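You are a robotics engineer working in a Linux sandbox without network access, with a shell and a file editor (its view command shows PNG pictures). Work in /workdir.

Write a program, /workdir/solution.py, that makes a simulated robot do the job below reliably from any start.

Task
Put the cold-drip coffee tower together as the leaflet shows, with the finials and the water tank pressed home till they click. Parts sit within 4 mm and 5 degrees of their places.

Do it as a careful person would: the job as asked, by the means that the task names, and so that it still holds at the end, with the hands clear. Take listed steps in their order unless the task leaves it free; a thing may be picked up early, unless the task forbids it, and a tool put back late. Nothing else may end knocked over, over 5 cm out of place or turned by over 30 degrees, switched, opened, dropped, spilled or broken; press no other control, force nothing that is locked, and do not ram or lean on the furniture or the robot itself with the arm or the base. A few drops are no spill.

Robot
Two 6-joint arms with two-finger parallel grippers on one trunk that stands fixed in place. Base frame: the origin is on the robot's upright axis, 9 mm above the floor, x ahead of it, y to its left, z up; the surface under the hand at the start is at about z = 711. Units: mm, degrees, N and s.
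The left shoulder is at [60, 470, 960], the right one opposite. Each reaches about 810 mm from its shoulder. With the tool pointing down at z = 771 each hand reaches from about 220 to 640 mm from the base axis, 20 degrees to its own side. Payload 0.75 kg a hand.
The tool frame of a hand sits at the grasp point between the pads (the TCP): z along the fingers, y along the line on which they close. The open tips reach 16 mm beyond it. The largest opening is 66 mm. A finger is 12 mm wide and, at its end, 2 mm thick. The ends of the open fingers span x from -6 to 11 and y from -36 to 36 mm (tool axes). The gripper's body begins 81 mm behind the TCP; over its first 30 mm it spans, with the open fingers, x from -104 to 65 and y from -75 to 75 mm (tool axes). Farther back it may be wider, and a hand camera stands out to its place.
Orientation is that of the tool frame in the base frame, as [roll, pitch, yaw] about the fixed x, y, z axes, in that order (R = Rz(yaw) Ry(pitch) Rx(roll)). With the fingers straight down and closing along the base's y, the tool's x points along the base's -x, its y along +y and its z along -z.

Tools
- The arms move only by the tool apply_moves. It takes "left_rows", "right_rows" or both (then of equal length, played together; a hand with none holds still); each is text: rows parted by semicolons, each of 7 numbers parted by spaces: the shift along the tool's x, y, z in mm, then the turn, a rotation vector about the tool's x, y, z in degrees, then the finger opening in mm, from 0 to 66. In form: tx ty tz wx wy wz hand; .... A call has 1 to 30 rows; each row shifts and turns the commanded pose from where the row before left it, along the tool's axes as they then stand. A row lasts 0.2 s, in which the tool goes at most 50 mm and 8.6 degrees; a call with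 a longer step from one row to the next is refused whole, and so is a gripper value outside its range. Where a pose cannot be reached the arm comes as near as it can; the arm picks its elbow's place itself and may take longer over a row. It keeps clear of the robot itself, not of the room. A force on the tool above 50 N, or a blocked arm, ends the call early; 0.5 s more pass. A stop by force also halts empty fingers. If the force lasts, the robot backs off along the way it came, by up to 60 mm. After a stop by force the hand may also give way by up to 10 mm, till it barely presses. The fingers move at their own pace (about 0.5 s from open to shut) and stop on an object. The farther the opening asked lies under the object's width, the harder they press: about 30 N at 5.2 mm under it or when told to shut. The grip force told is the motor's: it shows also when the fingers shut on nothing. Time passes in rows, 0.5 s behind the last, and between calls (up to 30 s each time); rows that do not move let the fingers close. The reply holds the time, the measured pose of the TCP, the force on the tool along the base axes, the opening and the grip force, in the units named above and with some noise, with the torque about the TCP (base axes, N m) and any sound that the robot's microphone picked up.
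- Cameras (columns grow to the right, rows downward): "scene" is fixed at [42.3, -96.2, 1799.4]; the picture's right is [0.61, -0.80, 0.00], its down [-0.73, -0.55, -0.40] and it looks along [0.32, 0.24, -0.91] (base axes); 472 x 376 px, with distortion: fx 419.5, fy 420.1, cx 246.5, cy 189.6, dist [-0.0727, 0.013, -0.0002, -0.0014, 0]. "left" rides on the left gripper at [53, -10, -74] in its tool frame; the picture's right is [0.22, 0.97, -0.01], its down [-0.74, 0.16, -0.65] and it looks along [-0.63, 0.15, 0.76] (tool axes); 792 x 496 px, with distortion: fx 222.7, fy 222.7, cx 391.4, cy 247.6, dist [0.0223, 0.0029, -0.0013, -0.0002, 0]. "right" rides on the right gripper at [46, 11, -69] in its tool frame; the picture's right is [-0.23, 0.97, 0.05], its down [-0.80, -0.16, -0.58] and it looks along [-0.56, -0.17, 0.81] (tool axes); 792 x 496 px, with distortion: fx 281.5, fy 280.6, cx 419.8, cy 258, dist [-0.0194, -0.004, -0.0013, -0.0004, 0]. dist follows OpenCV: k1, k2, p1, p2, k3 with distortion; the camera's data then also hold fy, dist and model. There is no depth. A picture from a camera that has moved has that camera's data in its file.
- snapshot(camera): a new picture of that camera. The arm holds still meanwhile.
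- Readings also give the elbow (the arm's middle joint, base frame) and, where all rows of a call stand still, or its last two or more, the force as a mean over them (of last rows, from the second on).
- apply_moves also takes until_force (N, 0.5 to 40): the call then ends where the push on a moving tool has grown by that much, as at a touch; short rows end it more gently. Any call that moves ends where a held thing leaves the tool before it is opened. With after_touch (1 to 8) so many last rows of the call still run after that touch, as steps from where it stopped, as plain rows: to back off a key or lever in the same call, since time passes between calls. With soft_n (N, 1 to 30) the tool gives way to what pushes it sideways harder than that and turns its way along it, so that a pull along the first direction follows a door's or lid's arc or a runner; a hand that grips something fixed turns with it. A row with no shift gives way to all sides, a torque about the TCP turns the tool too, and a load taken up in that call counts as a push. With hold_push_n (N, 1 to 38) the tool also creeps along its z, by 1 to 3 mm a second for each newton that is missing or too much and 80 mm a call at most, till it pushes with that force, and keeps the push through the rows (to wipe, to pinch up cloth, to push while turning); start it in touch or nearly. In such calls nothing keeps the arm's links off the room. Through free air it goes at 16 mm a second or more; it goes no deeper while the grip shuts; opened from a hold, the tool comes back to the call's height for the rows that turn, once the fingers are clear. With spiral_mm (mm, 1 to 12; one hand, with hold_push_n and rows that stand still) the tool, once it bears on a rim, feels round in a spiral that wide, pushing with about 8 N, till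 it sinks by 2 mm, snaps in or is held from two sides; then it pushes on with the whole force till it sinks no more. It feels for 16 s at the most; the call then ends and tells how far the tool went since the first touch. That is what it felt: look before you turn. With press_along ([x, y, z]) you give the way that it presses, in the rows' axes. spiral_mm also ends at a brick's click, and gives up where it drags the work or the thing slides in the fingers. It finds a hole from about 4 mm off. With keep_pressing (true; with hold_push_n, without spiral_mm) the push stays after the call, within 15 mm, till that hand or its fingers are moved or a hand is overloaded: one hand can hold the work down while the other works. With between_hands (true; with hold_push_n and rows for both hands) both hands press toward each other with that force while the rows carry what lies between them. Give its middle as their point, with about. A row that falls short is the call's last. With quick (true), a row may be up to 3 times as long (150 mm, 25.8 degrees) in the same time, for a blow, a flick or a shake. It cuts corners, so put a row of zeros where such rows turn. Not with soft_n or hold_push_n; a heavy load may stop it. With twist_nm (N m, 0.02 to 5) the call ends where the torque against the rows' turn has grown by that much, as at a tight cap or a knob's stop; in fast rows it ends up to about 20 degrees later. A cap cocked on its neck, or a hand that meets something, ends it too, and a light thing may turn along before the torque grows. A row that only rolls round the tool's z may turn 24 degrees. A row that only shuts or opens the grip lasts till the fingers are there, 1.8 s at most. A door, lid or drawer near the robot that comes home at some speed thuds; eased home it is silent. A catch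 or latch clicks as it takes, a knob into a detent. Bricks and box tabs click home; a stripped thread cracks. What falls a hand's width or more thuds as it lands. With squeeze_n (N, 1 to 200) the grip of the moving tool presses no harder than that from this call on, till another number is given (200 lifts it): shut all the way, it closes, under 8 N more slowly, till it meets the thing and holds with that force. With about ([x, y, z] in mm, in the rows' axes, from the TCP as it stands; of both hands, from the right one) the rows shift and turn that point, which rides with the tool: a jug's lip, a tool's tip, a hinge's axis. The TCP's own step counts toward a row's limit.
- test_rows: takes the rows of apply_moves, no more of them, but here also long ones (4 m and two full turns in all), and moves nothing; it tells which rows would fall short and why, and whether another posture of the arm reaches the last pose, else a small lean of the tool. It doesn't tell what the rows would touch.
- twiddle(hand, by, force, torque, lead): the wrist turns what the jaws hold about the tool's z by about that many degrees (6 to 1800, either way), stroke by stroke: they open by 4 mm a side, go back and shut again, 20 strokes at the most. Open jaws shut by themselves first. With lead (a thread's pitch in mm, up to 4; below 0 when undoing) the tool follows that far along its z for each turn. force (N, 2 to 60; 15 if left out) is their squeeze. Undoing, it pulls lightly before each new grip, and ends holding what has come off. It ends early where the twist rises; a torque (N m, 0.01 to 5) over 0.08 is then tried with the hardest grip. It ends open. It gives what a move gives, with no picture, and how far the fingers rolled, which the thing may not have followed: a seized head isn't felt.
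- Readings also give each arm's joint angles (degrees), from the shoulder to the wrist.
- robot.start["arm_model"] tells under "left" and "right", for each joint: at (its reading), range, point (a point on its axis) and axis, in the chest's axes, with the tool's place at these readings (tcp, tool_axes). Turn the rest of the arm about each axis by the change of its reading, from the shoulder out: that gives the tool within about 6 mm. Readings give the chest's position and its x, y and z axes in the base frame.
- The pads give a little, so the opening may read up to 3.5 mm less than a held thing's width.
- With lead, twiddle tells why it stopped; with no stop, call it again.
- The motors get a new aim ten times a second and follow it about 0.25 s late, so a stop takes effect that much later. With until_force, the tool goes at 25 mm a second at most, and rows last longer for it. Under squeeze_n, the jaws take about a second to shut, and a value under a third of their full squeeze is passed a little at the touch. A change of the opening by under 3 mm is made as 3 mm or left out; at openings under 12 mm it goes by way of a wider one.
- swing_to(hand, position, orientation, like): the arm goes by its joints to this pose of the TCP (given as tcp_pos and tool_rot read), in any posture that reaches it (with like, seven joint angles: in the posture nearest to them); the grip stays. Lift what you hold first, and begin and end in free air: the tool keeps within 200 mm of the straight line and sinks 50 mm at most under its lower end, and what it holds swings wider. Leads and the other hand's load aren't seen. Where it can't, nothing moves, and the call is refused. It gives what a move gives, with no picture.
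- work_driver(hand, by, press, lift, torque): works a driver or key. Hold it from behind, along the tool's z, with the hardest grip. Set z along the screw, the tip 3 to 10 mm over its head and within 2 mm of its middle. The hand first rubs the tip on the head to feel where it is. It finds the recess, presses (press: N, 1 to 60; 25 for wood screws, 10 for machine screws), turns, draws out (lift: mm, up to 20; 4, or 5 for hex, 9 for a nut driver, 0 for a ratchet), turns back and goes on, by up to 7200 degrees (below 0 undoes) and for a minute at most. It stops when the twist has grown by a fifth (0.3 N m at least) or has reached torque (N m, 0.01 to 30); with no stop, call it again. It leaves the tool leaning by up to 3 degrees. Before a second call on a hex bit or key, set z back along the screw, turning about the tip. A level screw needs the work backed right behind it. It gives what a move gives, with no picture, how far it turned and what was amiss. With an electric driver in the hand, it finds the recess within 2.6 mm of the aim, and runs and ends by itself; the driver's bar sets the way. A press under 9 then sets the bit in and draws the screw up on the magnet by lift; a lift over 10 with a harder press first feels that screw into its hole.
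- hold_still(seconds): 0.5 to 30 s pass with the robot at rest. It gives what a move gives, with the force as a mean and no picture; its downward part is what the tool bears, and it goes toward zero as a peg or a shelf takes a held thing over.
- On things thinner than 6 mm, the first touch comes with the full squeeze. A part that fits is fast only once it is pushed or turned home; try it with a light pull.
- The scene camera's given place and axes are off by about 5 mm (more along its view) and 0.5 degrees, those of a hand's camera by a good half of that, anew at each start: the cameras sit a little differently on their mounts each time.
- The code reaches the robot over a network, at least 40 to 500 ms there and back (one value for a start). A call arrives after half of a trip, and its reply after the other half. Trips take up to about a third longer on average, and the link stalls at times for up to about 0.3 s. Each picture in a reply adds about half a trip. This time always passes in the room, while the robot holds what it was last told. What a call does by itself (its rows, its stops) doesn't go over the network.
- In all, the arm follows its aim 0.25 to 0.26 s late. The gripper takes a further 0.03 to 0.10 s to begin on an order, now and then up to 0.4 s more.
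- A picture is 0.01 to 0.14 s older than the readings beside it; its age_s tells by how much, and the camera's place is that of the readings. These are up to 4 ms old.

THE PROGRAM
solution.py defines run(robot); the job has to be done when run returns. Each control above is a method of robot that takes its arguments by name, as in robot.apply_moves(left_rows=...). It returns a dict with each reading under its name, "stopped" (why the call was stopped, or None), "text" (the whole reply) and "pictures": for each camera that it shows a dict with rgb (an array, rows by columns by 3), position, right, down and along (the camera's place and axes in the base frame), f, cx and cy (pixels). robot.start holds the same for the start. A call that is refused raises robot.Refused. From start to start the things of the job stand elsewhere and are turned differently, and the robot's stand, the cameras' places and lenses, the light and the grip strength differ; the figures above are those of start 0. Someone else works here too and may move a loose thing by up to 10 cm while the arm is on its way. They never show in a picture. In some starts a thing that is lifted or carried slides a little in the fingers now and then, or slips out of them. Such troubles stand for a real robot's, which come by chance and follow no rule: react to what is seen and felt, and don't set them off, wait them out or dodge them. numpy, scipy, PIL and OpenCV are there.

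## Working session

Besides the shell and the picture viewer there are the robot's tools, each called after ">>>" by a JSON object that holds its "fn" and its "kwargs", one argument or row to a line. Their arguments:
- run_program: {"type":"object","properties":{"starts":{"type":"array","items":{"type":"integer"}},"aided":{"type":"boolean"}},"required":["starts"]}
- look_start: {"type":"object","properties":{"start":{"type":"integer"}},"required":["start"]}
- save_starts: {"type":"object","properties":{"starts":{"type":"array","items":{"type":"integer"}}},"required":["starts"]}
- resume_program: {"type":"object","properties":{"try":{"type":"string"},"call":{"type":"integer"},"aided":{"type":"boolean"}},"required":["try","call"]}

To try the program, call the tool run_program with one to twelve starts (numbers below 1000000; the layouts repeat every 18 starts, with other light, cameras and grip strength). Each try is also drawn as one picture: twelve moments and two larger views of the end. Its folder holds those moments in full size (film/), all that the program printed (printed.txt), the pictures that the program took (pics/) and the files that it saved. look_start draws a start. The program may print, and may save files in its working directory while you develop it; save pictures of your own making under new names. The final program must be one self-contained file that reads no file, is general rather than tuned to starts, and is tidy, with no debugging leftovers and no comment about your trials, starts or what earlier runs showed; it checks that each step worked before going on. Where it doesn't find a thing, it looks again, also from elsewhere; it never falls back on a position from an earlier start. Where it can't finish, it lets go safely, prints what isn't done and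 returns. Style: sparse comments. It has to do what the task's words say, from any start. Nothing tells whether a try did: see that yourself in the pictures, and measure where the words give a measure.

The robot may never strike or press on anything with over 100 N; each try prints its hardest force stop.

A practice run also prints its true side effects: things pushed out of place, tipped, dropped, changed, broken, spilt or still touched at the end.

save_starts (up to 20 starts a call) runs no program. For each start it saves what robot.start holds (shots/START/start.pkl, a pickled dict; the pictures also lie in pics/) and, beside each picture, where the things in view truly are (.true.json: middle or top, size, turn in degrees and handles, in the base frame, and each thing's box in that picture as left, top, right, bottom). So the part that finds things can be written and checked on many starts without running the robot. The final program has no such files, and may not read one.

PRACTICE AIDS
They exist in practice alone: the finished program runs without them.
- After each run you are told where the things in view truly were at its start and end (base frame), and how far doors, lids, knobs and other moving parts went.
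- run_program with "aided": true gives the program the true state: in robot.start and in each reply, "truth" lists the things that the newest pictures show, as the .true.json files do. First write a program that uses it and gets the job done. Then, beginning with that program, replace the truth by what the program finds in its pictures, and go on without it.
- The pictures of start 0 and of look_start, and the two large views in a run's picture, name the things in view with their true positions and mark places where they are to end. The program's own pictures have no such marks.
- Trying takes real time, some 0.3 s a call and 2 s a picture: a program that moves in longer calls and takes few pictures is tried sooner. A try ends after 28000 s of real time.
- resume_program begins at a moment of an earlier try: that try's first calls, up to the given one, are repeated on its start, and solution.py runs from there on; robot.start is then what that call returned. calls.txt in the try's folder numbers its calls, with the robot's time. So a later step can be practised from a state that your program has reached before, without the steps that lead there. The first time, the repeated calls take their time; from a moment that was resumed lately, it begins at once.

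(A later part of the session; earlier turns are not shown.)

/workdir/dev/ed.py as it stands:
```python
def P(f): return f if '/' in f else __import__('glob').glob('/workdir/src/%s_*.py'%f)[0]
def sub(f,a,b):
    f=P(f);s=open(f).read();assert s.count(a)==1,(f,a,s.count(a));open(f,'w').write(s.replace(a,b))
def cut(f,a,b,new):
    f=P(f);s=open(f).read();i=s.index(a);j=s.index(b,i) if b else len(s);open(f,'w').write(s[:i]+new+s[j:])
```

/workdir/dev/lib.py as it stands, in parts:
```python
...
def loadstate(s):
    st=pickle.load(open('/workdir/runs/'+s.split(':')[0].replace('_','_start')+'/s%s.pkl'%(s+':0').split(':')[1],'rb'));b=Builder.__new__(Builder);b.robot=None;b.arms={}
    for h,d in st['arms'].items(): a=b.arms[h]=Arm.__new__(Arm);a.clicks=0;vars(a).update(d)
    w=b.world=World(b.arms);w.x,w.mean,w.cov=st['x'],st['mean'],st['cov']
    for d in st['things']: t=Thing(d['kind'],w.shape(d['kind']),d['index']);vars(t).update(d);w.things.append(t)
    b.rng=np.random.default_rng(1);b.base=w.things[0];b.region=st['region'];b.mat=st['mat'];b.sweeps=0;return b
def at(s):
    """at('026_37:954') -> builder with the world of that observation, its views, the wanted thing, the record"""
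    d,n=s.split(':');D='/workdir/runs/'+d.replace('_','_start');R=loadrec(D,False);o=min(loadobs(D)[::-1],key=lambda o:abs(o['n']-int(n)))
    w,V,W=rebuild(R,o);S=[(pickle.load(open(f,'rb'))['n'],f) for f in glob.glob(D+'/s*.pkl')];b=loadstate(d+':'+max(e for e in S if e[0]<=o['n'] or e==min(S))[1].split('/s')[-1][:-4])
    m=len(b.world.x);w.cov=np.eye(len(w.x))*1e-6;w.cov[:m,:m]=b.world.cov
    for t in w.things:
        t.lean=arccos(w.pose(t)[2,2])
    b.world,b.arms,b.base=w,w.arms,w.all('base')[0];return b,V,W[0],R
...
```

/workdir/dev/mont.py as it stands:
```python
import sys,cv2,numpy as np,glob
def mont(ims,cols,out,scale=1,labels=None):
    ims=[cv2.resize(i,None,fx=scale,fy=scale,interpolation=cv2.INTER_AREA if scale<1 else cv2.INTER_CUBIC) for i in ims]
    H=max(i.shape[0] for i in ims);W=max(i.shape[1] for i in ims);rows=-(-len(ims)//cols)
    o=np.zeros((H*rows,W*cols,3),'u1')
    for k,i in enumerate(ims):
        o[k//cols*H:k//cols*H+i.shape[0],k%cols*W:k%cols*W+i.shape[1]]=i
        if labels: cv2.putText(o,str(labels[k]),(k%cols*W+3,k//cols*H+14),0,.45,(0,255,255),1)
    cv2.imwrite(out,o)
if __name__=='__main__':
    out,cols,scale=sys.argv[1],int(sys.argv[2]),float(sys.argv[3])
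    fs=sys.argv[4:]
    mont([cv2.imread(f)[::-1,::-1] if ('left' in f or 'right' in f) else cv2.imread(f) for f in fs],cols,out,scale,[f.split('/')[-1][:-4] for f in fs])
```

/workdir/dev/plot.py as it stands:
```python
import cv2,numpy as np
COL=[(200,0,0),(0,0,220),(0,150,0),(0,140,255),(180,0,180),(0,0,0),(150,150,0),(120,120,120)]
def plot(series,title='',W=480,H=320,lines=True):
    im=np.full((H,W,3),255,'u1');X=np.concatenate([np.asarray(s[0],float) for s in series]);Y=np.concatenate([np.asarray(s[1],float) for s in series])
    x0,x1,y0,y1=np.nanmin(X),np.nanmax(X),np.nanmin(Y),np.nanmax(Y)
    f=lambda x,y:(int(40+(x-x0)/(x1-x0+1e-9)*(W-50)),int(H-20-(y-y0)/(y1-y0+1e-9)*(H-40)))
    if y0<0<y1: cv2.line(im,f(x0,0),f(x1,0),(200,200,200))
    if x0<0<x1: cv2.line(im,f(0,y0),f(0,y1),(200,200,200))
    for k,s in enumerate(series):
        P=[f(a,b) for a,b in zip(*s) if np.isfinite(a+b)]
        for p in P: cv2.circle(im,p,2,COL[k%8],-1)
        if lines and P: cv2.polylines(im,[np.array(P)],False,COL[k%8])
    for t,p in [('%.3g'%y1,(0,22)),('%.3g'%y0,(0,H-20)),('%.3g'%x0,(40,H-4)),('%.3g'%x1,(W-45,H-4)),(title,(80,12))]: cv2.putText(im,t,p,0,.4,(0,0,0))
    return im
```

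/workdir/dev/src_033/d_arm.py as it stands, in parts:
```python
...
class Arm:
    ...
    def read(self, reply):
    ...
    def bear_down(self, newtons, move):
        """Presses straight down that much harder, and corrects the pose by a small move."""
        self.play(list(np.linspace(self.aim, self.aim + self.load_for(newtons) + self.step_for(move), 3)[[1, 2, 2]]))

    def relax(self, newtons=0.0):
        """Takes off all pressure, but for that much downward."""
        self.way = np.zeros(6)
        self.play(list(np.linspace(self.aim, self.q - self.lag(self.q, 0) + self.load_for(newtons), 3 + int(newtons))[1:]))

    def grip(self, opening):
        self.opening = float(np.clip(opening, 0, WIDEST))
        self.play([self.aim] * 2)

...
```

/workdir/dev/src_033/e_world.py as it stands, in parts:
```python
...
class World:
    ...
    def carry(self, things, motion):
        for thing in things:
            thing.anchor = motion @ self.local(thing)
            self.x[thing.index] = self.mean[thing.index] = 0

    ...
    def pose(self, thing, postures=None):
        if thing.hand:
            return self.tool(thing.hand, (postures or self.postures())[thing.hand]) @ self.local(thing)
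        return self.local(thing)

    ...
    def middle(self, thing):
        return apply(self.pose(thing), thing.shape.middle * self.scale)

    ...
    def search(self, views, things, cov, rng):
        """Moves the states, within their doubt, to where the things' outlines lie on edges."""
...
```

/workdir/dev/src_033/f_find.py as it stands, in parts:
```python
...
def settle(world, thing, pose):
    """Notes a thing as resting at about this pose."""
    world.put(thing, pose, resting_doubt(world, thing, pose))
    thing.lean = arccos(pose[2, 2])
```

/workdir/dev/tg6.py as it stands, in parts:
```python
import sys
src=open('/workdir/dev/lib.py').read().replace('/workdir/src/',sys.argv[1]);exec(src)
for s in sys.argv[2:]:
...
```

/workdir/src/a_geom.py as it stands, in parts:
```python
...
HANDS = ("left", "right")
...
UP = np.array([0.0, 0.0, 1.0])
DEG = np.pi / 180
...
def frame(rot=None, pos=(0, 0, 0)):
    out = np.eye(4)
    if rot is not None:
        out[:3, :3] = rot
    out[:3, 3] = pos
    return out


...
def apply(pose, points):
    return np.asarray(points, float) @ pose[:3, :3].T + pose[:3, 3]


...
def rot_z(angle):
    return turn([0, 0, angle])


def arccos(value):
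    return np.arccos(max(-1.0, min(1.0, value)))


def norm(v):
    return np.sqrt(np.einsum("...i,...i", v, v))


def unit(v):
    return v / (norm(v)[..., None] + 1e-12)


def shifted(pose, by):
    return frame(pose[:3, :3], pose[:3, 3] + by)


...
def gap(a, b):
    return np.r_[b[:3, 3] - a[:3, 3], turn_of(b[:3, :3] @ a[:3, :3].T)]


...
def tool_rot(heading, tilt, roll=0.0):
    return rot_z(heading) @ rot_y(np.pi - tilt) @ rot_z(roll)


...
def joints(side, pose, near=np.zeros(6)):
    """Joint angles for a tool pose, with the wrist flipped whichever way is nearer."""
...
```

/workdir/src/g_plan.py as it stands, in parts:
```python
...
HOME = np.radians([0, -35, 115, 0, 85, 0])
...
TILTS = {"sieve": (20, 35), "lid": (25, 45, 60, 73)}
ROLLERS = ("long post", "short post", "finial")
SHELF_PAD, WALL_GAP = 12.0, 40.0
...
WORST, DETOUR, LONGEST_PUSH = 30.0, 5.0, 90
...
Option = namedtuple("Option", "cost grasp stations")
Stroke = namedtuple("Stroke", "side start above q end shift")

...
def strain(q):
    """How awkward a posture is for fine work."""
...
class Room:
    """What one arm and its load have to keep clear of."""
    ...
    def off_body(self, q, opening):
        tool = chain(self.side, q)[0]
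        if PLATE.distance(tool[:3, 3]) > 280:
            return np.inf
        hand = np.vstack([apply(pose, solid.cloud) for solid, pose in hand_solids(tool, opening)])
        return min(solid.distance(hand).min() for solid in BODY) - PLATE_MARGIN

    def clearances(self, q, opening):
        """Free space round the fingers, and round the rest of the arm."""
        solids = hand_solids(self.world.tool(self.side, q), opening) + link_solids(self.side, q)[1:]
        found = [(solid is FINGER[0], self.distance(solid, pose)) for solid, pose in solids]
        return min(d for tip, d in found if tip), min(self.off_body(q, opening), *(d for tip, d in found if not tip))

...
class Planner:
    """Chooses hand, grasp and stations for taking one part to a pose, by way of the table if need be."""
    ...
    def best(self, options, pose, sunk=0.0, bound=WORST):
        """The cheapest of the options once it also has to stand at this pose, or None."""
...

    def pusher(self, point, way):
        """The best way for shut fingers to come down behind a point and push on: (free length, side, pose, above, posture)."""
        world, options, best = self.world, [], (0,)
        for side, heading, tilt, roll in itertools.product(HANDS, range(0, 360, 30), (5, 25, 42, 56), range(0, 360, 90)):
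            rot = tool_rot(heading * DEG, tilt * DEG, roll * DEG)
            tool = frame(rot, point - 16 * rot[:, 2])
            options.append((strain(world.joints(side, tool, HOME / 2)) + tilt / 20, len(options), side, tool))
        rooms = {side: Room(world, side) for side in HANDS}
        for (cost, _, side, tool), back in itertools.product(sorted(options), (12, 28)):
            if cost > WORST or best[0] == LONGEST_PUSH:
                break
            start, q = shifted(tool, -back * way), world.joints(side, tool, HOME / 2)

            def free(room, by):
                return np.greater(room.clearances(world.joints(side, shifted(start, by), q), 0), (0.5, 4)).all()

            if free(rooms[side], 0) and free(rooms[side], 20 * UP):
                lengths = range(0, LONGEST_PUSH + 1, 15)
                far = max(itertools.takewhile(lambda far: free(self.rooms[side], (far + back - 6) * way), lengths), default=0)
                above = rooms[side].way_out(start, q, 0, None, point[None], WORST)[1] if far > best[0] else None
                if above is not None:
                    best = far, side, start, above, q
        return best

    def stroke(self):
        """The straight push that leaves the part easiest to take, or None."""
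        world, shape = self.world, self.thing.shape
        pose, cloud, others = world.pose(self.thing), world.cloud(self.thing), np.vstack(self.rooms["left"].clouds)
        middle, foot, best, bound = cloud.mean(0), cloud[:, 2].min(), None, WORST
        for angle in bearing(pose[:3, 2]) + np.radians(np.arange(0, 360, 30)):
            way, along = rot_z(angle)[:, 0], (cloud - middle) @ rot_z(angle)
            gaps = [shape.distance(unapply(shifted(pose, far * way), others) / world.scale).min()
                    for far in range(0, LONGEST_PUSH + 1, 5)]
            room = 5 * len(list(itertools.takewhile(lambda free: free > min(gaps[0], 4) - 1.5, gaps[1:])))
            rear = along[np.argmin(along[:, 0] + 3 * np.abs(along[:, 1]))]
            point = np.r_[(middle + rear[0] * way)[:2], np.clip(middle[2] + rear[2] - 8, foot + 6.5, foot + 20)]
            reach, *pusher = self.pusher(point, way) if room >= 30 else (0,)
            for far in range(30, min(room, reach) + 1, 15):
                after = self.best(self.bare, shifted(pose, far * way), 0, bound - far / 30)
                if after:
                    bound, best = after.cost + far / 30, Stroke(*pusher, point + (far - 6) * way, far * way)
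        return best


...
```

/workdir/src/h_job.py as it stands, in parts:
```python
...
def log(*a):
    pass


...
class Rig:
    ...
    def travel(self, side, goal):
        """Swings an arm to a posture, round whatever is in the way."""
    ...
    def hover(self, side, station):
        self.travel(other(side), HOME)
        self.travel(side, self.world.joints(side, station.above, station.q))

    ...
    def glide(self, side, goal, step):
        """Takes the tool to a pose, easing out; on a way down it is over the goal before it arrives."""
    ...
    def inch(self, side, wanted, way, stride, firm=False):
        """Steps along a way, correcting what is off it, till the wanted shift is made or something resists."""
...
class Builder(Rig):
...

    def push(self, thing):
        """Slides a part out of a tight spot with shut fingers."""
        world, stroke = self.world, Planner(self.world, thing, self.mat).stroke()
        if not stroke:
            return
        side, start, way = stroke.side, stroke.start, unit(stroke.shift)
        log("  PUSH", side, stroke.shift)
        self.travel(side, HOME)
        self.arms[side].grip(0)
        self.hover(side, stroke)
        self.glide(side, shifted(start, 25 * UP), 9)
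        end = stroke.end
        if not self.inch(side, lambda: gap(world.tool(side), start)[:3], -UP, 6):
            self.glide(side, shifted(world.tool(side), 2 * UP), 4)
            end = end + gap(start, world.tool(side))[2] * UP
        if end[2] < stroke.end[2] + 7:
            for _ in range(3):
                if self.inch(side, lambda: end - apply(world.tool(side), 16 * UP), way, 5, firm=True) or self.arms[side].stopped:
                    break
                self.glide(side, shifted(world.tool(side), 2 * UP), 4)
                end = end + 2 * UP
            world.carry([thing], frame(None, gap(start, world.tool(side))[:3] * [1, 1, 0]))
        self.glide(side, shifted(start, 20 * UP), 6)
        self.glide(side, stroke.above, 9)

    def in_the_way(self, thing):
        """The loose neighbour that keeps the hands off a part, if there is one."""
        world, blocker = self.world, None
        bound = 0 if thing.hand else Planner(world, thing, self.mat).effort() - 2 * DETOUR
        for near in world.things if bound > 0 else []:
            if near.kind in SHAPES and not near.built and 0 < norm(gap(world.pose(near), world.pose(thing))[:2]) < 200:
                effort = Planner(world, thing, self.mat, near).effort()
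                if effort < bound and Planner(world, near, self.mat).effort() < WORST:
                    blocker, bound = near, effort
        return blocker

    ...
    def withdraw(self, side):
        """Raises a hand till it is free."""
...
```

```bash
cd /workdir/dev; export OMP_NUM_THREADS=1 OPENBLAS_NUM_THREADS=1; ls /tmp/w*.pkl 2>/dev/null | head -30; cat > /tmp/a1.py <<'E'
exec(open("/workdir/dev/lib.py").read())
for d in sorted(glob.glob('/workdir/runs/037_start*'))+sorted(glob.glob('/workdir/runs/033_start*')):
    s=d.split('/')[-1].replace('start','')
    try: b=loadstate(s+':0')
    except Exception as e: print(s,e);continue
    w=b.world
    L=sorted((w.middle(t)[0],t.kind,w.middle(t)[1]) for t in w.things)
    print(s,int(s.split('_')[1])%18,' | '.join('%s %.0f,%.0f'%(k,x,y) for x,k,y in L[:7]))
E
python3 /tmp/a1.py
```

```text
/tmp/w0.pkl
/tmp/w1.pkl
/tmp/w10.pkl
/tmp/w11.pkl
/tmp/w2.pkl
/tmp/w3.pkl
/tmp/w4.pkl
/tmp/w5.pkl
/tmp/w6.pkl
/tmp/w7.pkl
/tmp/w8.pkl
/tmp/w9.pkl
037_112 4 finial 195,-322 | coaster 207,-236 | beaker 228,482 | filter shelf 250,-68 | sieve 259,174 | cup 330,364 | spreader 378,-267
037_117 9 valve shelf 261,-193 | cup 280,265 | valve 312,181 | coaster 318,-322 | spreader 332,-402 | sieve 355,485 | short post 396,283
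037_118 10 coaster 217,-389 | valve shelf 230,-158 | valve 294,238 | beaker 298,369 | finial 303,-284 | base 323,43 | lid 366,-437
037_119 11 valve shelf 251,-98 | cup 262,464 | coaster 306,-263 | sieve 309,224 | base 353,70 | spreader 376,-373 | short post 389,364
037_121 13 valve 207,317 | cup 229,227 | finial 231,-381 | coaster 240,-445 | filter shelf 252,-222 | tank 270,100 | sieve 311,364
037_122 14 beaker 208,365 | valve shelf 230,-172 | cup 231,277 | coaster 253,-365 | valve 254,163 | base 336,-4 | short post 352,278
037_123 15 coaster 235,-399 | valve shelf 243,-262 | beaker 275,289 | valve 279,83 | finial 290,-541 | filter shelf 367,-313 | cup 372,215
037_124 16 valve shelf 246,-144 | coaster 260,-299 | beaker 283,322 | base 357,39 | sieve 360,218 | filter shelf 393,-178 | cup 399,429
037_125 17 beaker 257,345 | valve shelf 286,-275 | cup 301,220 | base 315,-82 | sieve 331,118 | coaster 340,-501 | finial 386,-435
037_126 0 valve shelf 234,-8 | sieve 253,301 | cup 280,443 | spreader 308,-158 | beaker 332,564 | tank 358,495 | finial 402,-172
037_127 1 valve shelf 229,-175 | cup 260,91 | lid 277,-367 | valve 316,411 | beaker 330,335 | sieve 341,179 | filter shelf 385,-232
033_100 10 coaster 219,-389 | valve shelf 231,-158 | valve 294,238 | beaker 299,369 | finial 304,-284 | base 323,43 | lid 367,-436
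033_101 11 valve shelf 251,-98 | cup 263,464 | coaster 306,-263 | sieve 310,224 | base 353,70 | spreader 376,-372 | short post 390,363
033_103 13 valve 206,318 | cup 228,228 | finial 230,-380 | coaster 239,-444 | filter shelf 251,-221 | tank 269,100 | sieve 310,365
033_105 15 coaster 236,-399 | valve shelf 243,-263 | beaker 277,290 | valve 280,83 | finial 291,-541 | filter shelf 367,-314 | cup 373,214
033_106 16 valve shelf 247,-143 | coaster 261,-298 | beaker 284,323 | base 358,40 | sieve 361,218 | filter shelf 394,-177 | cup 400,430
033_87 15 coaster 235,-399 | valve shelf 242,-262 | beaker 275,290 | valve 278,83 | finial 290,-541 | filter shelf 367,-313 | cup 372,215
033_89 17 beaker 254,343 | valve shelf 283,-277 | cup 298,219 | base 312,-83 | sieve 328,117 | coaster 337,-502 | finial 383,-436
033_91 1 valve shelf 229,-174 | cup 260,92 | lid 278,-366 | valve 316,412 | beaker 330,336 | sieve 341,180 | filter shelf 385,-231
033_93 3 spreader 214,-394 | filter shelf 217,-187 | beaker 275,277 | sieve 285,379 | finial 292,-465 | base 350,3 | coaster 365,-333
033_94 4 finial 195,-322 | coaster 207,-236 | beaker 228,483 | filter shelf 250,-68 | sieve 259,175 | cup 330,364 | spreader 378,-267
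033_95 5 coaster 224,-207 | valve shelf 241,-15 | finial 268,-247 | sieve 270,164 | valve 292,417 | spreader 351,-160 | cup 355,314
033_98 8 beaker 281,178 | valve shelf 327,-284 | base 336,-22 | short post 360,222 | short post 366,170 | short rack 373,184 | short post 380,133
```

```bash
cd /workdir; grep -h "LOST\|  found" runs/03[0-7]_start*/printed.txt | grep -B1 found | grep -v "^--" | head -150
```

```text
(no output)
```

```bash
cd /workdir; ls runs/037_start126 | head -30; cat dev/ev.py; cat dev/rec.py dev/e2.py
```

```text
calls.txt
film
film.png
log.txt
obs.pkl
pics
printed.txt
rec.pkl
s0.pkl
s1.pkl
s10.pkl
s11.pkl
s12.pkl
s2.pkl
s3.pkl
s4.pkl
s5.pkl
s6.pkl
s7.pkl
s8.pkl
s9.pkl
solution.py
"""ev.py 021 : unusual events of each try"""
import sys,glob,re
for d in sorted(sum((glob.glob('/workdir/runs/'+a.replace('_','_start')+('' if '_' in a else '_*')) for a in sys.argv[1:]),[])):
    out=[];cur=''
    for l in open(d+'/log.txt'):
        m=re.match(r'(\d+)/\d+ +(.*)',l)
        if not m: continue
        n,t=m[1],m[2];e=None
        k=re.match(r'([A-Z ]+) (left|right) lean',t)
        if k: cur=k[1].lower().replace(' post','').replace(' shelf','S')
        if t.startswith('LOST'): e='LOST '+re.match(r'LOST (.*?) \[',t)[1]+('*' if re.search(r'\] (left|right)',t) else '')
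        elif re.match(r'at [1-9]',t): e='peck '+cur
        elif t.startswith('TROUBLE'): e='T:'+t[8:].replace('the ','')[:26]
        elif t.split()[0] in('SLID','DROP','PUSH','TAMP','false','stray'): e=' '.join(t.split()[:1+(t[0] in 'fs')])
        elif t.startswith('swing STOP'): e='STOP'
        elif t.startswith('refound'): e='refound'
        elif 'limit' in t: e='FORCE'
        elif t.endswith('True'): e='short'
        if e:
            if out and out[-1][1]==e: out[-1][2]+=1
            else: out.append([n,e,1])
    print(d.split('/')[-1].replace('start',''),' | '.join('%s %s%s'%(n,e,'x%d'%c if c>1 else '') for n,e,c in out[:24]),'...'*(len(out)>24))


import pickle, time
class Rec:
    """dev only: records calls and replies"""
    def __init__(s, robot):
        s.r=robot;s.start=robot.start;s.Refused=robot.Refused;s.f=open('rec.pkl','wb');s.n=s.tries=0;s.t0=time.time();s.keep('start',{},robot.start)
    def keep(s,name,k,r):
        r=dict(r);r['pictures']={c:{**p,'rgb':cv2.imencode('.png',np.asarray(p['rgb']),[cv2.IMWRITE_PNG_COMPRESSION,1])[1]} for c,p in r.get('pictures',{}).items()}
        pickle.dump((name,k,r),s.f);s.f.flush();s.last=r
    def __getattr__(s,name):
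        def f(**k):
            s.tries+=1
            if s.tries>2200 or time.time()-s.t0>6000: raise SystemError('watchdog')
            r=getattr(s.r,name)(**k);s.n+=1;s.keep(name,k,r);return r
        return f

import traceback,glob
np.set_printoptions(precision=1,suppress=True,linewidth=200)
_L=None;_T=[0]
def log(*a):
    _T[0]=_R.last.get('time_s',_T[0]);print('%d/%d'%(_R.n,_T[0]),*a,file=_L,flush=True)
def save(b,i):
    r=b.robot;b.robot=None
    for a in b.arms.values(): a.robot=None
    sh=[t.shape for t in b.world.things]
    st=dict(x=b.world.x,mean=b.world.mean,cov=b.world.cov,things=[{k:v for k,v in vars(t).items() if k not in('shape','grasp','seat','failed')}|{'seat':t.seat and t.built and (b.world.things.index(t.seat.host),*t.seat[1:])} for t in b.world.things],arms={h:dict(vars(a)) for h,a in b.arms.items()},region=b.region,mat=b.mat,n=r.n,i=i)
    pickle.dump(st,open('s%d.pkl'%i,'wb'));b.robot=r;log('saved',i)
    for a in b.arms.values(): a.robot=r
def load(robot,f):
    st=pickle.load(open(f,'rb'));b=Builder.__new__(Builder);b.robot=robot;b.arms={}
    for h,d in st['arms'].items(): a=b.arms[h]=Arm.__new__(Arm);a.clicks=0;vars(a).update(d);a.robot=robot
    w=b.world=World(b.arms);w.x,w.mean,w.cov=st['x'],st['mean'],st['cov']
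    for d in st['things']: t=Thing(d['kind'],w.shape(d['kind']),d['index']);vars(t).update(d);w.things.append(t)
    for t in w.things: t.seat=t.seat and Seat(w.things[t.seat[0]],*t.seat[1:])
    b.rng=np.random.default_rng(1);b.base=w.things[0];b.region=st['region'];b.mat=st['mat'];b.sweeps=0;return b,st['i']
_obs=Rig.observe
def _observe(self,views,thing,tower=()):
    w=self.world;prior=(w.mean.copy(),w.cov.copy());ok=None
    try: ok=_obs(self,views,thing,tower);return ok
    finally:
        _dump(self,views,thing,ok,tower,prior)
_exa=Rig.examine
def _examine(self,thing,views):
    ok=_exa(self,thing,views);_dump(self,views,thing,ok,(),None);return ok
Rig.examine=_examine
def _dump(self,views,thing,ok,tower,prior):
        w=self.world
        for v in views: w.aim(v)
        pickle.dump(dict(n=_R.n,ok=ok,views=[(v.side,v.n,v.pose,v.postures,v.slack) for v in views],x=w.x.copy(),things=[(t.kind,t.index,t.anchor,t.hand,t.built) for t in w.things],wanted=[w.things.index(thing)],tower=len(tower),prior=prior,mounts={h:a.mount for h,a in self.arms.items()}),_O);_O.flush()
Rig.observe=_observe
_look=Rig.look
def _lk(self,side):
    v=_look(self,side);v.n=_R.n;return v
Rig.look=_lk
_adv=Builder.advance;_S={'i':-1}
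def _advance(self,kind):
    i=len(self.tower())-1
    if i!=_S['i']: _S['i']=i;save(self,i)
    _adv(self,kind)
Builder.advance=_advance
def run(robot):
    global _L,_R,_O
    cv2.setNumThreads(1)
    _R=robot=Rec(robot);_L=open('log.txt','w');_O=open('obs.pkl','wb')
    try:
        if robot.start.get('time_s',1)>0: b,first=load(robot,open('/workdir/dev/resume.txt').read().strip())
        else: b=Builder(robot);b.survey()
        b.build()
    except Trouble as t: log('TROUBLE',t);print(_S['i'],t)
    except Exception: log(traceback.format_exc());print(_S['i'],'crash');return
    b.finish();import resource
    print(b.undone()[:2],'cpu %d mem %d'%(time.process_time(),resource.getrusage(0).ru_maxrss/1e3))
```

```bash
cd /workdir; cat > /tmp/a2.py <<'E'
import glob,re,numpy as np
for d in sorted(glob.glob('/workdir/runs/0[23]*_start*')):
    try: L=open(d+'/log.txt').read().splitlines()
    except: continue
    last={}
    for l in L:
        m=re.search(r'LOST (.*?) \[(.*?)\] (\w+)',l)
        if m: last[m[1]]=(np.array(m[2].split(),float),m[3])
        m=re.search(r'  found (.*?) \[(.*?)\]',l)
        if m and m[1] in last and last[m[1]][1]=='None':
            a=last.pop(m[1])[0];b=np.array(m[2].split(),float);dd=np.linalg.norm((a-b)[:2])
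            if 25<dd<130: print(d[-12:],m[1],a[:2].round(),(b-a)[:2].round(),'->x %.0f'%b[0])
E
python3 /tmp/a2.py
```

```text
/021_start18 finial [321.  -4.] [-65. -36.] ->x 256
/021_start18 tank [366. 482.] [32. 47.] ->x 397
/021_start21 beaker [276. 277.] [ 51. -61.] ->x 326
/021_start21 short post [445.  77.] [-53.  12.] ->x 392
/021_start21 short post [445.  78.] [-53.  12.] ->x 392
/021_start21 short post [445.  78.] [-53.  13.] ->x 393
/021_start21 short post [446.  78.] [-54.  12.] ->x 392
/021_start21 short post [446.  78.] [-54.  12.] ->x 392
/021_start21 short post [445.  78.] [-54.  11.] ->x 391
/021_start21 short post [445.  78.] [-54.  12.] ->x 391
/021_start21 short post [445.  78.] [-54.  10.] ->x 391
/021_start21 short post [445.  78.] [-54.  12.] ->x 391
/021_start22 tank [567. 455.] [10. 48.] ->x 577
/021_start22 tank [564. 458.] [18. 38.] ->x 583
/021_start22 tank [569. 450.] [15. 46.] ->x 584
/021_start22 tank [569. 451.] [14. 46.] ->x 583
/021_start22 tank [569. 452.] [16. 45.] ->x 585
/021_start22 tank [570. 451.] [14. 46.] ->x 584
/021_start23 finial [322. -99.] [  8. -52.] ->x 330
/021_start28 short post [443. 254.] [-2. 51.] ->x 441
/021_start28 short post [441. 253.] [-1. 52.] ->x 440
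/021_start28 short post [441. 254.] [ 1. 52.] ->x 442
/021_start28 short post [442. 254.] [-1. 51.] ->x 441
/021_start28 short post [442. 254.] [-1. 52.] ->x 441
/021_start28 short post [443. 255.] [-0. 51.] ->x 442
/021_start28 short post [443. 255.] [-1. 51.] ->x 442
/021_start28 short post [443. 254.] [-1. 52.] ->x 442
/021_start28 short post [444. 255.] [-0. 54.] ->x 443
/026_start47 finial [355. -82.] [ 0. 42.] ->x 355
/026_start50 long post [450. 114.] [27.  0.] ->x 478
/027_start42 short post [396. 239.] [-32. -93.] ->x 364
/027_start50 long post [505.  77.] [-8. 36.] ->x 498
/027_start51 tank [746. 371.] [-20.  17.] ->x 726
/028_start54 valve [482. 627.] [-59.  43.] ->x 423
/028_start55 finial [ 644. -352.] [ 3. 56.] ->x 648
/028_start58 spreader [ 378. -267.] [57. 77.] ->x 435
/028_start59 sieve [270. 164.] [17. 94.] ->x 287
/031_start70 spreader [221. 316.] [-35. -61.] ->x 186
/031_start72 coaster [ 530. -153.] [-71. -41.] ->x 460
/031_start76 finial [ 435. -239.] [59. 23.] ->x 494
/031_start78 beaker [333. 491.] [-87.  10.] ->x 246
/031_start78 beaker [246. 501.] [-5. 27.] ->x 241
/031_start78 lid [ 454. -183.] [-25. -15.] ->x 429
/031_start78 lid [ 423. -193.] [-25.   8.] ->x 398
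/031_start83 coaster [ 306. -263.] [ 69. -44.] ->x 375
/032_start73 valve shelf [ 251. -106.] [11. 33.] ->x 262
/032_start81 valve [311. 181.] [25. 83.] ->x 336
/032_start86 finial [485. -20.] [54. 10.] ->x 539
/032_start88 cup [400. 430.] [-12. -90.] ->x 388
/032_start90 filter shelf [429. -27.] [ 71. -41.] ->x 500
/032_start96 finial [ 533. -469.] [ 2. 83.] ->x 535
033_start101 coaster [ 306. -263.] [ 66. -37.] ->x 373
/033_start87 spreader [ 478. -518.] [-81.   4.] ->x 396
/033_start94 finial [292.  -6.] [-60. -38.] ->x 231
037_start112 filter shelf [249. -65.] [-54. -31.] ->x 195
037_start117 filter shelf [ 407. -173.] [55. 32.] ->x 462
037_start123 finial [ 408. -421.] [-39. -38.] ->x 369
037_start124 cup [399. 429.] [-15.  80.] ->x 384
037_start125 coaster [ 340. -501.] [ 83. -35.] ->x 423
037_start126 valve shelf [234.  -8.] [-38. -89.] ->x 195
```

```bash
cd /workdir/dev; export OMP_NUM_THREADS=1 OPENBLAS_NUM_THREADS=1; cat > tn.py <<'E'
"""tn.py kinds : effort to take a part alone near the plate"""
exec(open("/workdir/dev/lib.py").read())
b=loadstate('037_126:0');w=b.world;print('scale',w.scale,'table',w.table)
allt=list(w.things)
for kind in sys.argv[1].split(','):
    th=[t for t in allt if t.kind==kind][0];w.things=[th]+[t for t in allt if t.kind=='leaflet']
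    for y in (-20,-130,-250,-370,-470,-560):
        out=[]
        for x in (150,165,180,195,210):
            e=[]
            for a in ((0,30,60,90) if 'shelf' in kind else (0,)):
                settle(w,th,frame(rot_z(a*DEG),[x,y,w.table]));P=Planner(w,th,b.mat);o=P.best(P.bare,w.pose(th))
                e.append('%s%02d:%02.0f'%(o.grasp.side[0],round(arccos(-o.grasp.pose[2,2])/DEG),o.cost) if o else '  --  ')
            out.append(' '.join(e))
        print('%-12s %4d'%(kind,y),' | '.join(out),flush=True)
E
(python3 tn.py "valve shelf,coaster,beaker,cup" > /tmp/o1 2>&1 &  python3 tn.py "filter shelf,sieve,spreader,finial,valve,lid" > /tmp/o2 2>&1; wait); cat /tmp/o1 /tmp/o2
```

```text
scale 1.0660639216131478 table 711.9840053197318
valve shelf   -20   --     --     --     --   |   --     --     --     --   |   --     --     --     --   |   --     --     --     --   |   --   r30:10 l30:12   --  
valve shelf  -130   --     --     --     --   |   --     --     --     --   |   --     --     --     --   |   --     --     --     --   |   --   r30:08   --     --  
valve shelf  -250   --     --     --     --   |   --     --     --     --   |   --     --     --     --   |   --     --     --     --   |   --   r30:07   --     --  
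valve shelf  -370   --     --     --     --   |   --     --     --     --   |   --     --     --     --   |   --     --     --     --   |   --   r30:07   --     --  
valve shelf  -470   --     --     --     --   |   --     --     --     --   |   --     --     --     --   |   --     --     --     --   |   --   r30:07   --     --  
valve shelf  -560   --     --     --     --   |   --     --     --     --   |   --     --     --     --   |   --     --     --     --   |   --   r30:06   --     --  
coaster       -20   --   |   --   |   --   | r50:09 | r40:06
coaster      -130   --   |   --   |   --   | r50:08 | r40:05
coaster      -250   --   |   --   |   --   |   --   | r40:05
coaster      -370   --   |   --   |   --   |   --   | r40:05
coaster      -470   --   |   --   |   --   | r40:09 | r40:05
coaster      -560   --   |   --   |   --   | r40:08 | r40:05
beaker        -20   --   |   --   |   --   | l20:07 | r30:02
beaker       -130   --   |   --   |   --   | r50:09 | r30:02
beaker       -250   --   |   --   |   --   | r50:10 | r30:02
beaker       -370   --   |   --   |   --   | r50:09 | r30:02
beaker       -470   --   |   --   |   --   | r50:09 | r30:02
beaker       -560   --   |   --   |   --   | r50:09 | r30:02
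cup           -20   --   |   --   |   --   | l30:07 | r30:02
cup          -130   --   |   --   | r50:14 | r40:10 | r30:02
cup          -250   --   |   --   | r50:13 | r40:12 | r30:03
cup          -370   --   |   --   | r50:13 | r50:12 | r30:03
cup          -470   --   |   --   | r50:13 | r50:12 | r30:03
cup          -560   --   |   --   | r50:12 | r40:11 | r30:03
scale 1.0660639216131478 table 711.9840053197318
filter shelf  -20   --     --     --     --   |   --     --     --     --   |   --     --     --     --   |   --     --     --     --   |   --   r30:09 l30:12   --  
filter shelf -130   --     --     --     --   |   --     --     --     --   |   --     --     --     --   |   --     --     --     --   |   --   r30:07   --     --  
filter shelf -250   --     --     --     --   |   --     --     --     --   |   --     --     --     --   |   --     --     --     --   |   --   r30:06   --     --  
filter shelf -370   --     --     --     --   |   --     --     --     --   |   --     --     --     --   |   --     --     --     --   |   --   r30:06   --     --  
filter shelf -470   --     --     --     --   |   --     --     --     --   |   --     --     --     --   |   --     --     --     --   |   --   r30:06   --     --  
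filter shelf -560   --     --     --     --   |   --     --     --     --   |   --     --     --     --   |   --     --     --     --   |   --   r30:06   --     --  
sieve         -20   --   |   --   |   --   | r30:06 | l30:03
sieve        -130   --   |   --   | r50:15 | r30:06 | r40:04
sieve        -250   --   |   --   |   --   | r30:07 | r40:04
sieve        -370   --   |   --   |   --   | r50:08 | r40:04
sieve        -470   --   |   --   |   --   | r50:08 | r40:04
sieve        -560   --   |   --   |   --   | r50:08 | r40:04
spreader      -20   --   |   --   | r50:11 | r50:06 | r40:04
spreader     -130   --   |   --   | r50:09 | r50:06 | r40:04
spreader     -250   --   |   --   | r50:11 | r40:06 | r40:04
spreader     -370   --   |   --   |   --   | r40:06 | r40:04
spreader     -470   --   |   --   |   --   | r40:06 | r40:04
spreader     -560   --   |   --   |   --   | r40:05 | r40:04
finial        -20   --   |   --   |   --   | r50:09 | r40:06
finial       -130   --   |   --   |   --   | r50:09 | r40:05
finial       -250   --   |   --   |   --   |   --   | r40:04
finial       -370   --   |   --   |   --   |   --   | r40:04
finial       -470   --   |   --   |   --   |   --   | r40:04
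finial       -560   --   |   --   |   --   | r40:08 | r40:04
valve         -20   --   |   --   | r50:15 | l30:07 | l30:03
valve        -130   --   |   --   | r50:13 | r30:08 | r40:03
valve        -250   --   |   --   |   --   | r50:08 | r40:03
valve        -370   --   |   --   |   --   | r50:08 | r40:03
valve        -470   --   |   --   |   --   | r50:08 | r40:03
valve        -560   --   |   --   |   --   | r50:08 | r40:03
lid           -20   --   |   --   |   --   | r50:07 | r50:04
lid          -130   --   |   --   |   --   | r50:06 | r40:03
lid          -250   --   |   --   |   --   | r50:09 | r40:03
lid          -370   --   |   --   |   --   |   --   | r40:03
lid          -470   --   |   --   |   --   |   --   | r40:03
lid          -560   --   |   --   |   --   | r40:07 | r40:03
```

```bash
cd /workdir/dev; export OMP_NUM_THREADS=1 OPENBLAS_NUM_THREADS=1; cat > /tmp/a3.py <<'E'
exec(open("/workdir/dev/lib.py").read())
b=loadstate('037_126:0');w=b.world
w.things=[t for t in w.things if t.kind=='leaflet']
rooms={s:Room(w,s) for s in HANDS}
# least x that the fingertips reach
for opening,rolls in ((66,(0,180)),(30,(0,180)),(0,range(0,360,30))):
  for y in (-20,-130,-250,-370,-470,-560):
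    res=[]
    for side,heading,tilt,roll in itertools.product(HANDS,range(90,271,15),range(10,61,10),rolls):
        rot=tool_rot(heading*DEG,tilt*DEG,roll*DEG);ok=None
        for x in range(205,145,-4):
            tool=frame(rot,np.array([x,y,w.table+5])-16*rot[:,2]);q=w.joints(side,tool,HOME/2)
            if strain(q)>20: why='strain';break
            if rooms[side].off_body(q,opening)<4: why='body';break
            f,r=rooms[side].clearances(q,opening)
            if r<4: why='table';break
            ok=x
        if ok: res.append((ok,side[0],heading,tilt,roll,why))
    print(opening,y,sorted(res)[:4],flush=True)
E
python3 /tmp/a3.py; grep -h "out of reach\|keeps clear\|itself" -r /workdir/runs/0[0-2]*/printed.txt | head -5
```

```text
66 -20 [(185, 'r', 165, 50, 0, 'body'), (197, 'r', 150, 50, 0, 'body'), (197, 'r', 180, 40, 180, 'body'), (201, 'l', 195, 40, 180, 'body')]
66 -130 [(181, 'r', 180, 50, 0, 'body'), (185, 'r', 165, 50, 0, 'body'), (189, 'r', 195, 50, 0, 'body'), (197, 'r', 150, 50, 0, 'body')]
66 -250 [(197, 'r', 180, 40, 180, 'body'), (201, 'r', 165, 40, 180, 'body'), (201, 'r', 180, 40, 0, 'body'), (201, 'r', 195, 40, 180, 'body')]
66 -370 [(193, 'r', 180, 40, 180, 'body'), (197, 'r', 165, 40, 180, 'body'), (201, 'r', 195, 40, 180, 'body'), (205, 'r', 210, 40, 180, 'body')]
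66 -470 [(193, 'r', 180, 40, 180, 'body'), (197, 'r', 165, 40, 180, 'body'), (197, 'r', 195, 40, 180, 'body'), (205, 'r', 210, 40, 180, 'body')]
66 -560 [(189, 'r', 195, 50, 0, 'body'), (193, 'r', 180, 40, 0, 'body'), (193, 'r', 180, 40, 180, 'body'), (197, 'r', 165, 40, 180, 'body')]
30 -20 [(185, 'r', 165, 50, 0, 'body'), (193, 'l', 210, 50, 0, 'body'), (197, 'r', 150, 50, 0, 'body'), (197, 'r', 180, 40, 180, 'body')]
30 -130 [(181, 'r', 180, 50, 0, 'body'), (185, 'r', 165, 50, 0, 'body'), (185, 'r', 195, 50, 0, 'body'), (193, 'r', 210, 50, 0, 'body')]
30 -250 [(197, 'r', 180, 40, 180, 'body'), (201, 'r', 165, 40, 180, 'body'), (201, 'r', 180, 40, 0, 'body'), (201, 'r', 195, 40, 180, 'body')]
30 -370 [(193, 'r', 180, 40, 180, 'body'), (197, 'r', 165, 40, 180, 'body'), (201, 'r', 195, 40, 180, 'body'), (205, 'r', 210, 40, 180, 'body')]
30 -470 [(193, 'r', 180, 40, 180, 'body'), (197, 'r', 165, 40, 180, 'body'), (197, 'r', 195, 40, 180, 'body'), (205, 'r', 210, 40, 180, 'body')]
30 -560 [(185, 'r', 195, 50, 0, 'strain'), (193, 'r', 180, 40, 0, 'body'), (193, 'r', 180, 40, 180, 'body'), (197, 'r', 165, 40, 180, 'body')]
0 -20 [(181, 'r', 165, 50, 60, 'body'), (181, 'r', 165, 50, 90, 'body'), (181, 'r', 165, 50, 120, 'body'), (181, 'r', 165, 50, 240, 'body')]
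0 -130 [(173, 'r', 180, 50, 240, 'body'), (177, 'r', 180, 50, 60, 'body'), (177, 'r', 180, 50, 90, 'body'), (177, 'r', 180, 50, 120, 'body')]
0 -250 [(173, 'r', 180, 50, 90, 'body'), (173, 'r', 180, 50, 270, 'body'), (177, 'r', 180, 50, 60, 'body'), (177, 'r', 180, 50, 120, 'body')]
0 -370 [(173, 'r', 180, 50, 90, 'body'), (173, 'r', 180, 50, 120, 'body'), (173, 'r', 180, 50, 270, 'body'), (177, 'r', 165, 50, 90, 'body')]
0 -470 [(173, 'r', 180, 50, 90, 'body'), (173, 'r', 180, 50, 120, 'body'), (173, 'r', 180, 50, 240, 'body'), (173, 'r', 180, 50, 270, 'body')]
0 -560 [(173, 'r', 180, 50, 90, 'body'), (173, 'r', 180, 50, 120, 'body'), (173, 'r', 180, 50, 240, 'body'), (173, 'r', 180, 50, 270, 'body')]
```

```bash
cd /workdir; cp -r src dev/src_037; python3 - <<'E'
exec(open('/workdir/dev/ed.py').read())
sub('g','''ROLLERS = (''','''# Where shut fingers can bear on a flat part, or hook into it, to drag it: (radius, height).
DRAGS = {"coaster": (21, 12), "filter shelf": (8, 5), "sieve": (15, 2), "spreader": (12, 11), "valve shelf": (-1, 5),
         "lid": (21, 10)}
ROLLERS = (''')
sub('g','"side start above q end shift")','"side start above q end shift drags")')
sub('g','''    def pusher(self, point, way):
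        """The best way for shut fingers to come down behind a point and push on: (free length, side, pose, above, posture)."""
        world, options, best = self.world, [], (0,)
        for side, heading, tilt, roll in itertools.product(HANDS, range(0, 360, 30), (5, 25, 42, 56), range(0, 360, 90)):
            rot = tool_rot(heading * DEG, tilt * DEG, roll * DEG)
            tool = frame(rot, point - 16 * rot[:, 2])
            options.append((strain(world.joints(side, tool, HOME / 2)) + tilt / 20, len(options), side, tool))
        rooms = {side: Room(world, side) for side in HANDS}
        for (cost, _, side, tool), back in itertools.product(sorted(options), (12, 28)):
''','''    def pusher(self, point, way, drags):
        """The best way for shut fingers to come down on or behind a point and go on: (free length, side, pose, above, q)."""
        world, options, best = self.world, [], (0,)
        for side, heading, tilt, roll in itertools.product(HANDS, range(0, 360, 30), (5, 25, 42, 49, 56), range(0, 360, 90)):
            rot = tool_rot(heading * DEG, tilt * DEG, roll * DEG)
            tool = frame(rot, point - 16 * rot[:, 2])
            if not drags or rot[:, 2] @ way < 0:
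                options.append((strain(world.joints(side, tool, HOME / 2)) + tilt / 20, len(options), side, tool))
        rooms = {side: Room(world, side) for side in HANDS}
        for (cost, _, side, tool), back in itertools.product(sorted(options), [0] if drags else [6, 22]):
''')
sub('g','''            if free(rooms[side], 0) and free(rooms[side], 20 * UP):
                lengths = range(0, LONGEST_PUSH + 1, 15)
                far = max(itertools.takewhile(lambda far: free(self.rooms[side], (far + back - 6) * way), lengths), default=0)
''','''            if (drags or free(rooms[side], 0)) and free(rooms[side], 20 * UP):
                lengths = range(0, LONGEST_PUSH + 1, 15)
                far = max(itertools.takewhile(lambda far: free(self.rooms[side], (far + back) * way), lengths), default=0)
''')
sub('g','''        """The straight push that leaves the part easiest to take, or None."""
        world, shape = self.world, self.thing.shape
''','''        """The straight push or drag that leaves the part easiest to take, or None."""
        world, shape, kind = self.world, self.thing.shape, self.thing.kind
''')
sub('g','''            point = np.r_[(middle + rear[0] * way)[:2], np.clip(middle[2] + rear[2] - 8, foot + 6.5, foot + 20)]
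            reach, *pusher = self.pusher(point, way) if room >= 30 else (0,)
            for far in range(30, min(room, reach) + 1, 15):
                after = self.best(self.bare, shifted(pose, far * way), 0, bound - far / 30)
                if after:
                    bound, best = after.cost + far / 30, Stroke(*pusher, point + (far - 6) * way, far * way)
''','''            points = [np.r_[(middle + (rear[0] - 6) * way)[:2], np.clip(middle[2] + rear[2] - 8, foot + 6.5, foot + 20)]]
            if kind in DRAGS and pose[2, 2] > 0.9:
                points.append(pose[:3, 3] + DRAGS[kind] @ np.array([way, UP]) * world.scale + 2 * UP)
            for drags, point in enumerate(points if room >= 30 else []):
                reach, *pusher = self.pusher(point, way, drags)
                for far in range(30, min(room, reach) + 1, 15):
                    toll = far / 30 + DETOUR * drags
                    after = self.best(self.bare, shifted(pose, far * way), 0, bound - toll)
                    if after:
                        bound, best = after.cost + toll, Stroke(*pusher, point + far * way, far * way, drags)
''')
E
cd dev; export OMP_NUM_THREADS=1 OPENBLAS_NUM_THREADS=1; cat > /tmp/a4.py <<'E'
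exec(open("/workdir/dev/lib.py").read())
b,V,th,R=at(sys.argv[1]);w=b.world;t0=time.time()
print(th.kind,w.pose(th)[:3,3],w.table)
s=Planner(w,th,b.mat).stroke();print(time.time()-t0)
if s: print(s.side,s.drags,s.shift,s.end,'\n',s.start,'\n',s.above[:3,3],s.q/DEG)
E
(python3 /tmp/a4.py 037_112:400 > /tmp/o1 2>&1 & python3 /tmp/a4.py 037_126:658 > /tmp/o2 2>&1; wait); cat /tmp/o1 /tmp/o2
```

```text
filter shelf [195.07 -95.46 728.03] 728.0034200771788
14.857181787490845
right 1 [59.25  9.46  0.  ] [262.3  -84.73 735.09] 
 [[ -0.5   -0.64  -0.58 212.32]
 [ -0.87   0.37   0.33 -99.54]
 [ -0.     0.67  -0.74 746.98]
 [  0.     0.     0.     1.  ]] 
 [212.32 -99.54 901.98] [ 48.99  41.01 105.99  51.06  55.52 -55.53]
valve shelf [195.06 -97.02 712.6 ] 711.858759307936
14.010539293289185
right 1 [ 57.85 -15.9    0.  ] [ 251.89 -112.64  719.94] 
 [[ -0.74   0.    -0.67 204.74]
 [ -0.     1.     0.   -96.74]
 [  0.67   0.    -0.74 731.83]
 [  0.     0.     0.     1.  ]] 
 [204.74 -96.74 906.83] [54.1  50.29 89.54 31.4  69.52 28.02]
```

```bash
cd /workdir; grep -n "STIFFNESS\|LINK_WEIGHTS =" src/a_geom.py; grep -n "doubted" src/*.py; python3 - <<'E'
exec(open('/workdir/dev/ed.py').read())
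s=open('src/h_job.py').read()
a=s.index('    def push(self, thing):');b=s.index('    def in_the_way(')
s=s[:a]+'''    def push(self, thing):
        """Slides a part out of a tight spot with shut fingers."""
        world, stroke = self.world, Planner(self.world, thing, self.mat).stroke()
        if not stroke:
            return
        side, arm, start, way = stroke.side, self.arms[stroke.side], stroke.start, unit(stroke.shift)
        log("  PUSH", side, stroke.shift, stroke.drags)
        self.travel(side, HOME)
        arm.grip(0)
        self.hover(side, stroke)
        self.glide(side, shifted(start, 25 * UP), 9)
        free = self.inch(side, lambda: gap(world.tool(side), start)[:3], -UP, 6)
        if stroke.drags:
            arm.bear_down(7, np.zeros(6))
        for _ in range(3 * (gap(start, world.tool(side))[2] < 5)):
            if not (free or stroke.drags):
                self.glide(side, shifted(world.tool(side), 2 * UP), 4)
            end = stroke.end + gap(start, world.tool(side))[2] * UP
            if arm.stopped or self.inch(side, lambda: end - apply(world.tool(side), 16 * UP), way, 5, firm=True):
                break
            free = False
        world.carry([thing], frame(None, gap(start, world.tool(side))[:3] * [1, 1, 0]))
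        if stroke.drags:
            arm.relax()
            self.withdraw(side)
        else:
            self.glide(side, shifted(start, 20 * UP), 6)
            self.glide(side, stroke.above, 9)

'''+s[b:]
open('src/h_job.py','w').write(s)
E
python3 dev/build.py dev/rec.py dev/e2.py; echo /workdir/runs/037_start126/s12.pkl > dev/resume.txt; grep -n "saved 12\|saved 11" runs/037_start126/log.txt; grep -A12 "saved 12" runs/037_start126/log.txt | cut -c1-200
```

```text
20:STIFFNESS = np.array([250, 250, 250, 120, 120, 120])
21:LINK_WEIGHTS = np.array([0.0079, 0.0086, 0.0028])
src/e_world.py:84:        self.arms, self.things, self.shunned, self.doubted = arms, [], [], []
src/f_find.py:130:    return whole * max(0.5, 0.8 ** sum(name == kind and norm(place - middle) < 30 for name, place in world.doubted))
src/h_job.py:224:                        world.doubted.append((thing.kind, world.middle(thing)))
src/h_job.py:700:                self.world.doubted.append((mover.kind, self.world.middle(mover)))
484:589/806 saved 11
523:632/864 saved 12
632/864 saved 12
632/864 VALVE SHELF left lean 20 up cost 6.1 skew 0
637/864     searched 0.08 0.10
637/864   obs valve shelf 0.08 tower 1.00 BAD
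637/864   LOST valve shelf [233.5  -8.4 717. ] None
645/864    near
658/864   examined valve shelf 0:395/1.29 0:393/1.28 0:393/1.28 0:23/0.38 4:22/0.39 2:-17/0.30 0:-31/0.27 0:-31/0.27
658/864   found valve shelf [195.  -97.    6.1] [-0. -0.  1.]
658/864   TROUBLE no hand can bring the valve shelf to its place
658/864   LOST valve shelf [195.  -97.  717.9] None
664/864    near
677/864   examined valve shelf 0:346/1.28 0:345/1.27 1:341/1.27 0:-17/0.30 1:-20/0.29 0:-37/0.24 3:-40/0.23 0:-49/0.22
677/864   found valve shelf [194.5 -97.    5.3] [-0. -0.  1.]
```

```bash
cd /workdir; python3 - <<'E'
exec(open('/workdir/dev/ed.py').read())
sub('h','if arm.stopped or self.inch(side, lambda: end - apply(world.tool(side), 16 * UP), way, 5, firm=True):','if self.inch(side, lambda: end - apply(world.tool(side), 16 * UP), way, 5, firm=True) or arm.stopped:')
E
python3 dev/build.py dev/rec.py dev/e2.py
```

```text
(no output)
```

>>> {"fn": "resume_program", "kwargs": {
  "try": "037_start126",
  "call": 632
}}

```text
start 126: the program ran to its end; ended at 1591 s after 503 calls; force stops 0; side effects: none; picture: runs/038_start126/film.png
truly, at the start (base frame, mm): tower base middle [432.0, 189.0, 724.0], turned -33.0 degrees; cork coaster middle [533.0, -153.0, 717.0], turned 105.0 degrees; coffee beaker middle [334.0, 563.0, 750.0], turned -90.0 degrees; long tower post middle [543.0, 441.0, 802.0], turned -97.0 degrees; short tower post middle [433.0, 365.0, 781.0], turned -102.0 degrees; long tower post middle [536.0, 385.0, 802.0], turned -97.0 degrees; short tower post middle [440.0, 417.0, 781.0], turned -80.0 degrees; long tower post middle [529.0, 330.0, 802.0], turned -97.0 degrees; short tower post middle [472.0, 438.0, 781.0], turned -99.0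 degrees; filter shelf middle [428.0, -44.0, 716.0], turned 164.0 degrees; valve shelf middle [253.0, -10.0, 716.0], turned -93.0 degrees; grounds cup middle [283.0, 443.0, 746.0], turned 50.0 degrees; steel sieve middle [256.0, 300.0, 734.0], turned 68.0 degrees; drip spreader middle [311.0, -159.0, 720.0], turned 86.0 degrees; drip valve middle [484.0, 625.0, 737.0], turned 171.0 degrees; tank lid middle [417.0, -304.0, 726.0], turned -33.0 degrees
truly, at the end (base frame, mm): tower base middle [432.0, 189.0, 724.0], turned -33.0 degrees; long tower post middle [366.0, 193.0, 799.0], turned -41.0 degrees; short tower post middle [366.0, 193.0, 917.0], turned -73.0 degrees; filter shelf middle [440.0, 175.0, 853.0], turned -153.0 degrees; valve shelf middle [440.0, 174.0, 958.0], turned -153.0 degrees; drip valve middle [433.0, 190.0, 961.0], turned 152.0 degrees; tank lid middle [433.0, 190.0, 1072.0], turned -172.0 degrees; brass finial middle [366.0, 193.0, 973.0], turned -115.0 degrees; brass finial middle [469.0, 245.0, 973.0], turned 117.0 degrees; brass finial middle [462.0, 130.0, 973.0], turned -144.0 degrees; water tank middle [433.0, 190.0, 1018.0], turned -55.0 degrees; bird perch middle [332.0, -702.0, 752.0], turned -7.0 degrees
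[] cpu 97 mem 167
```

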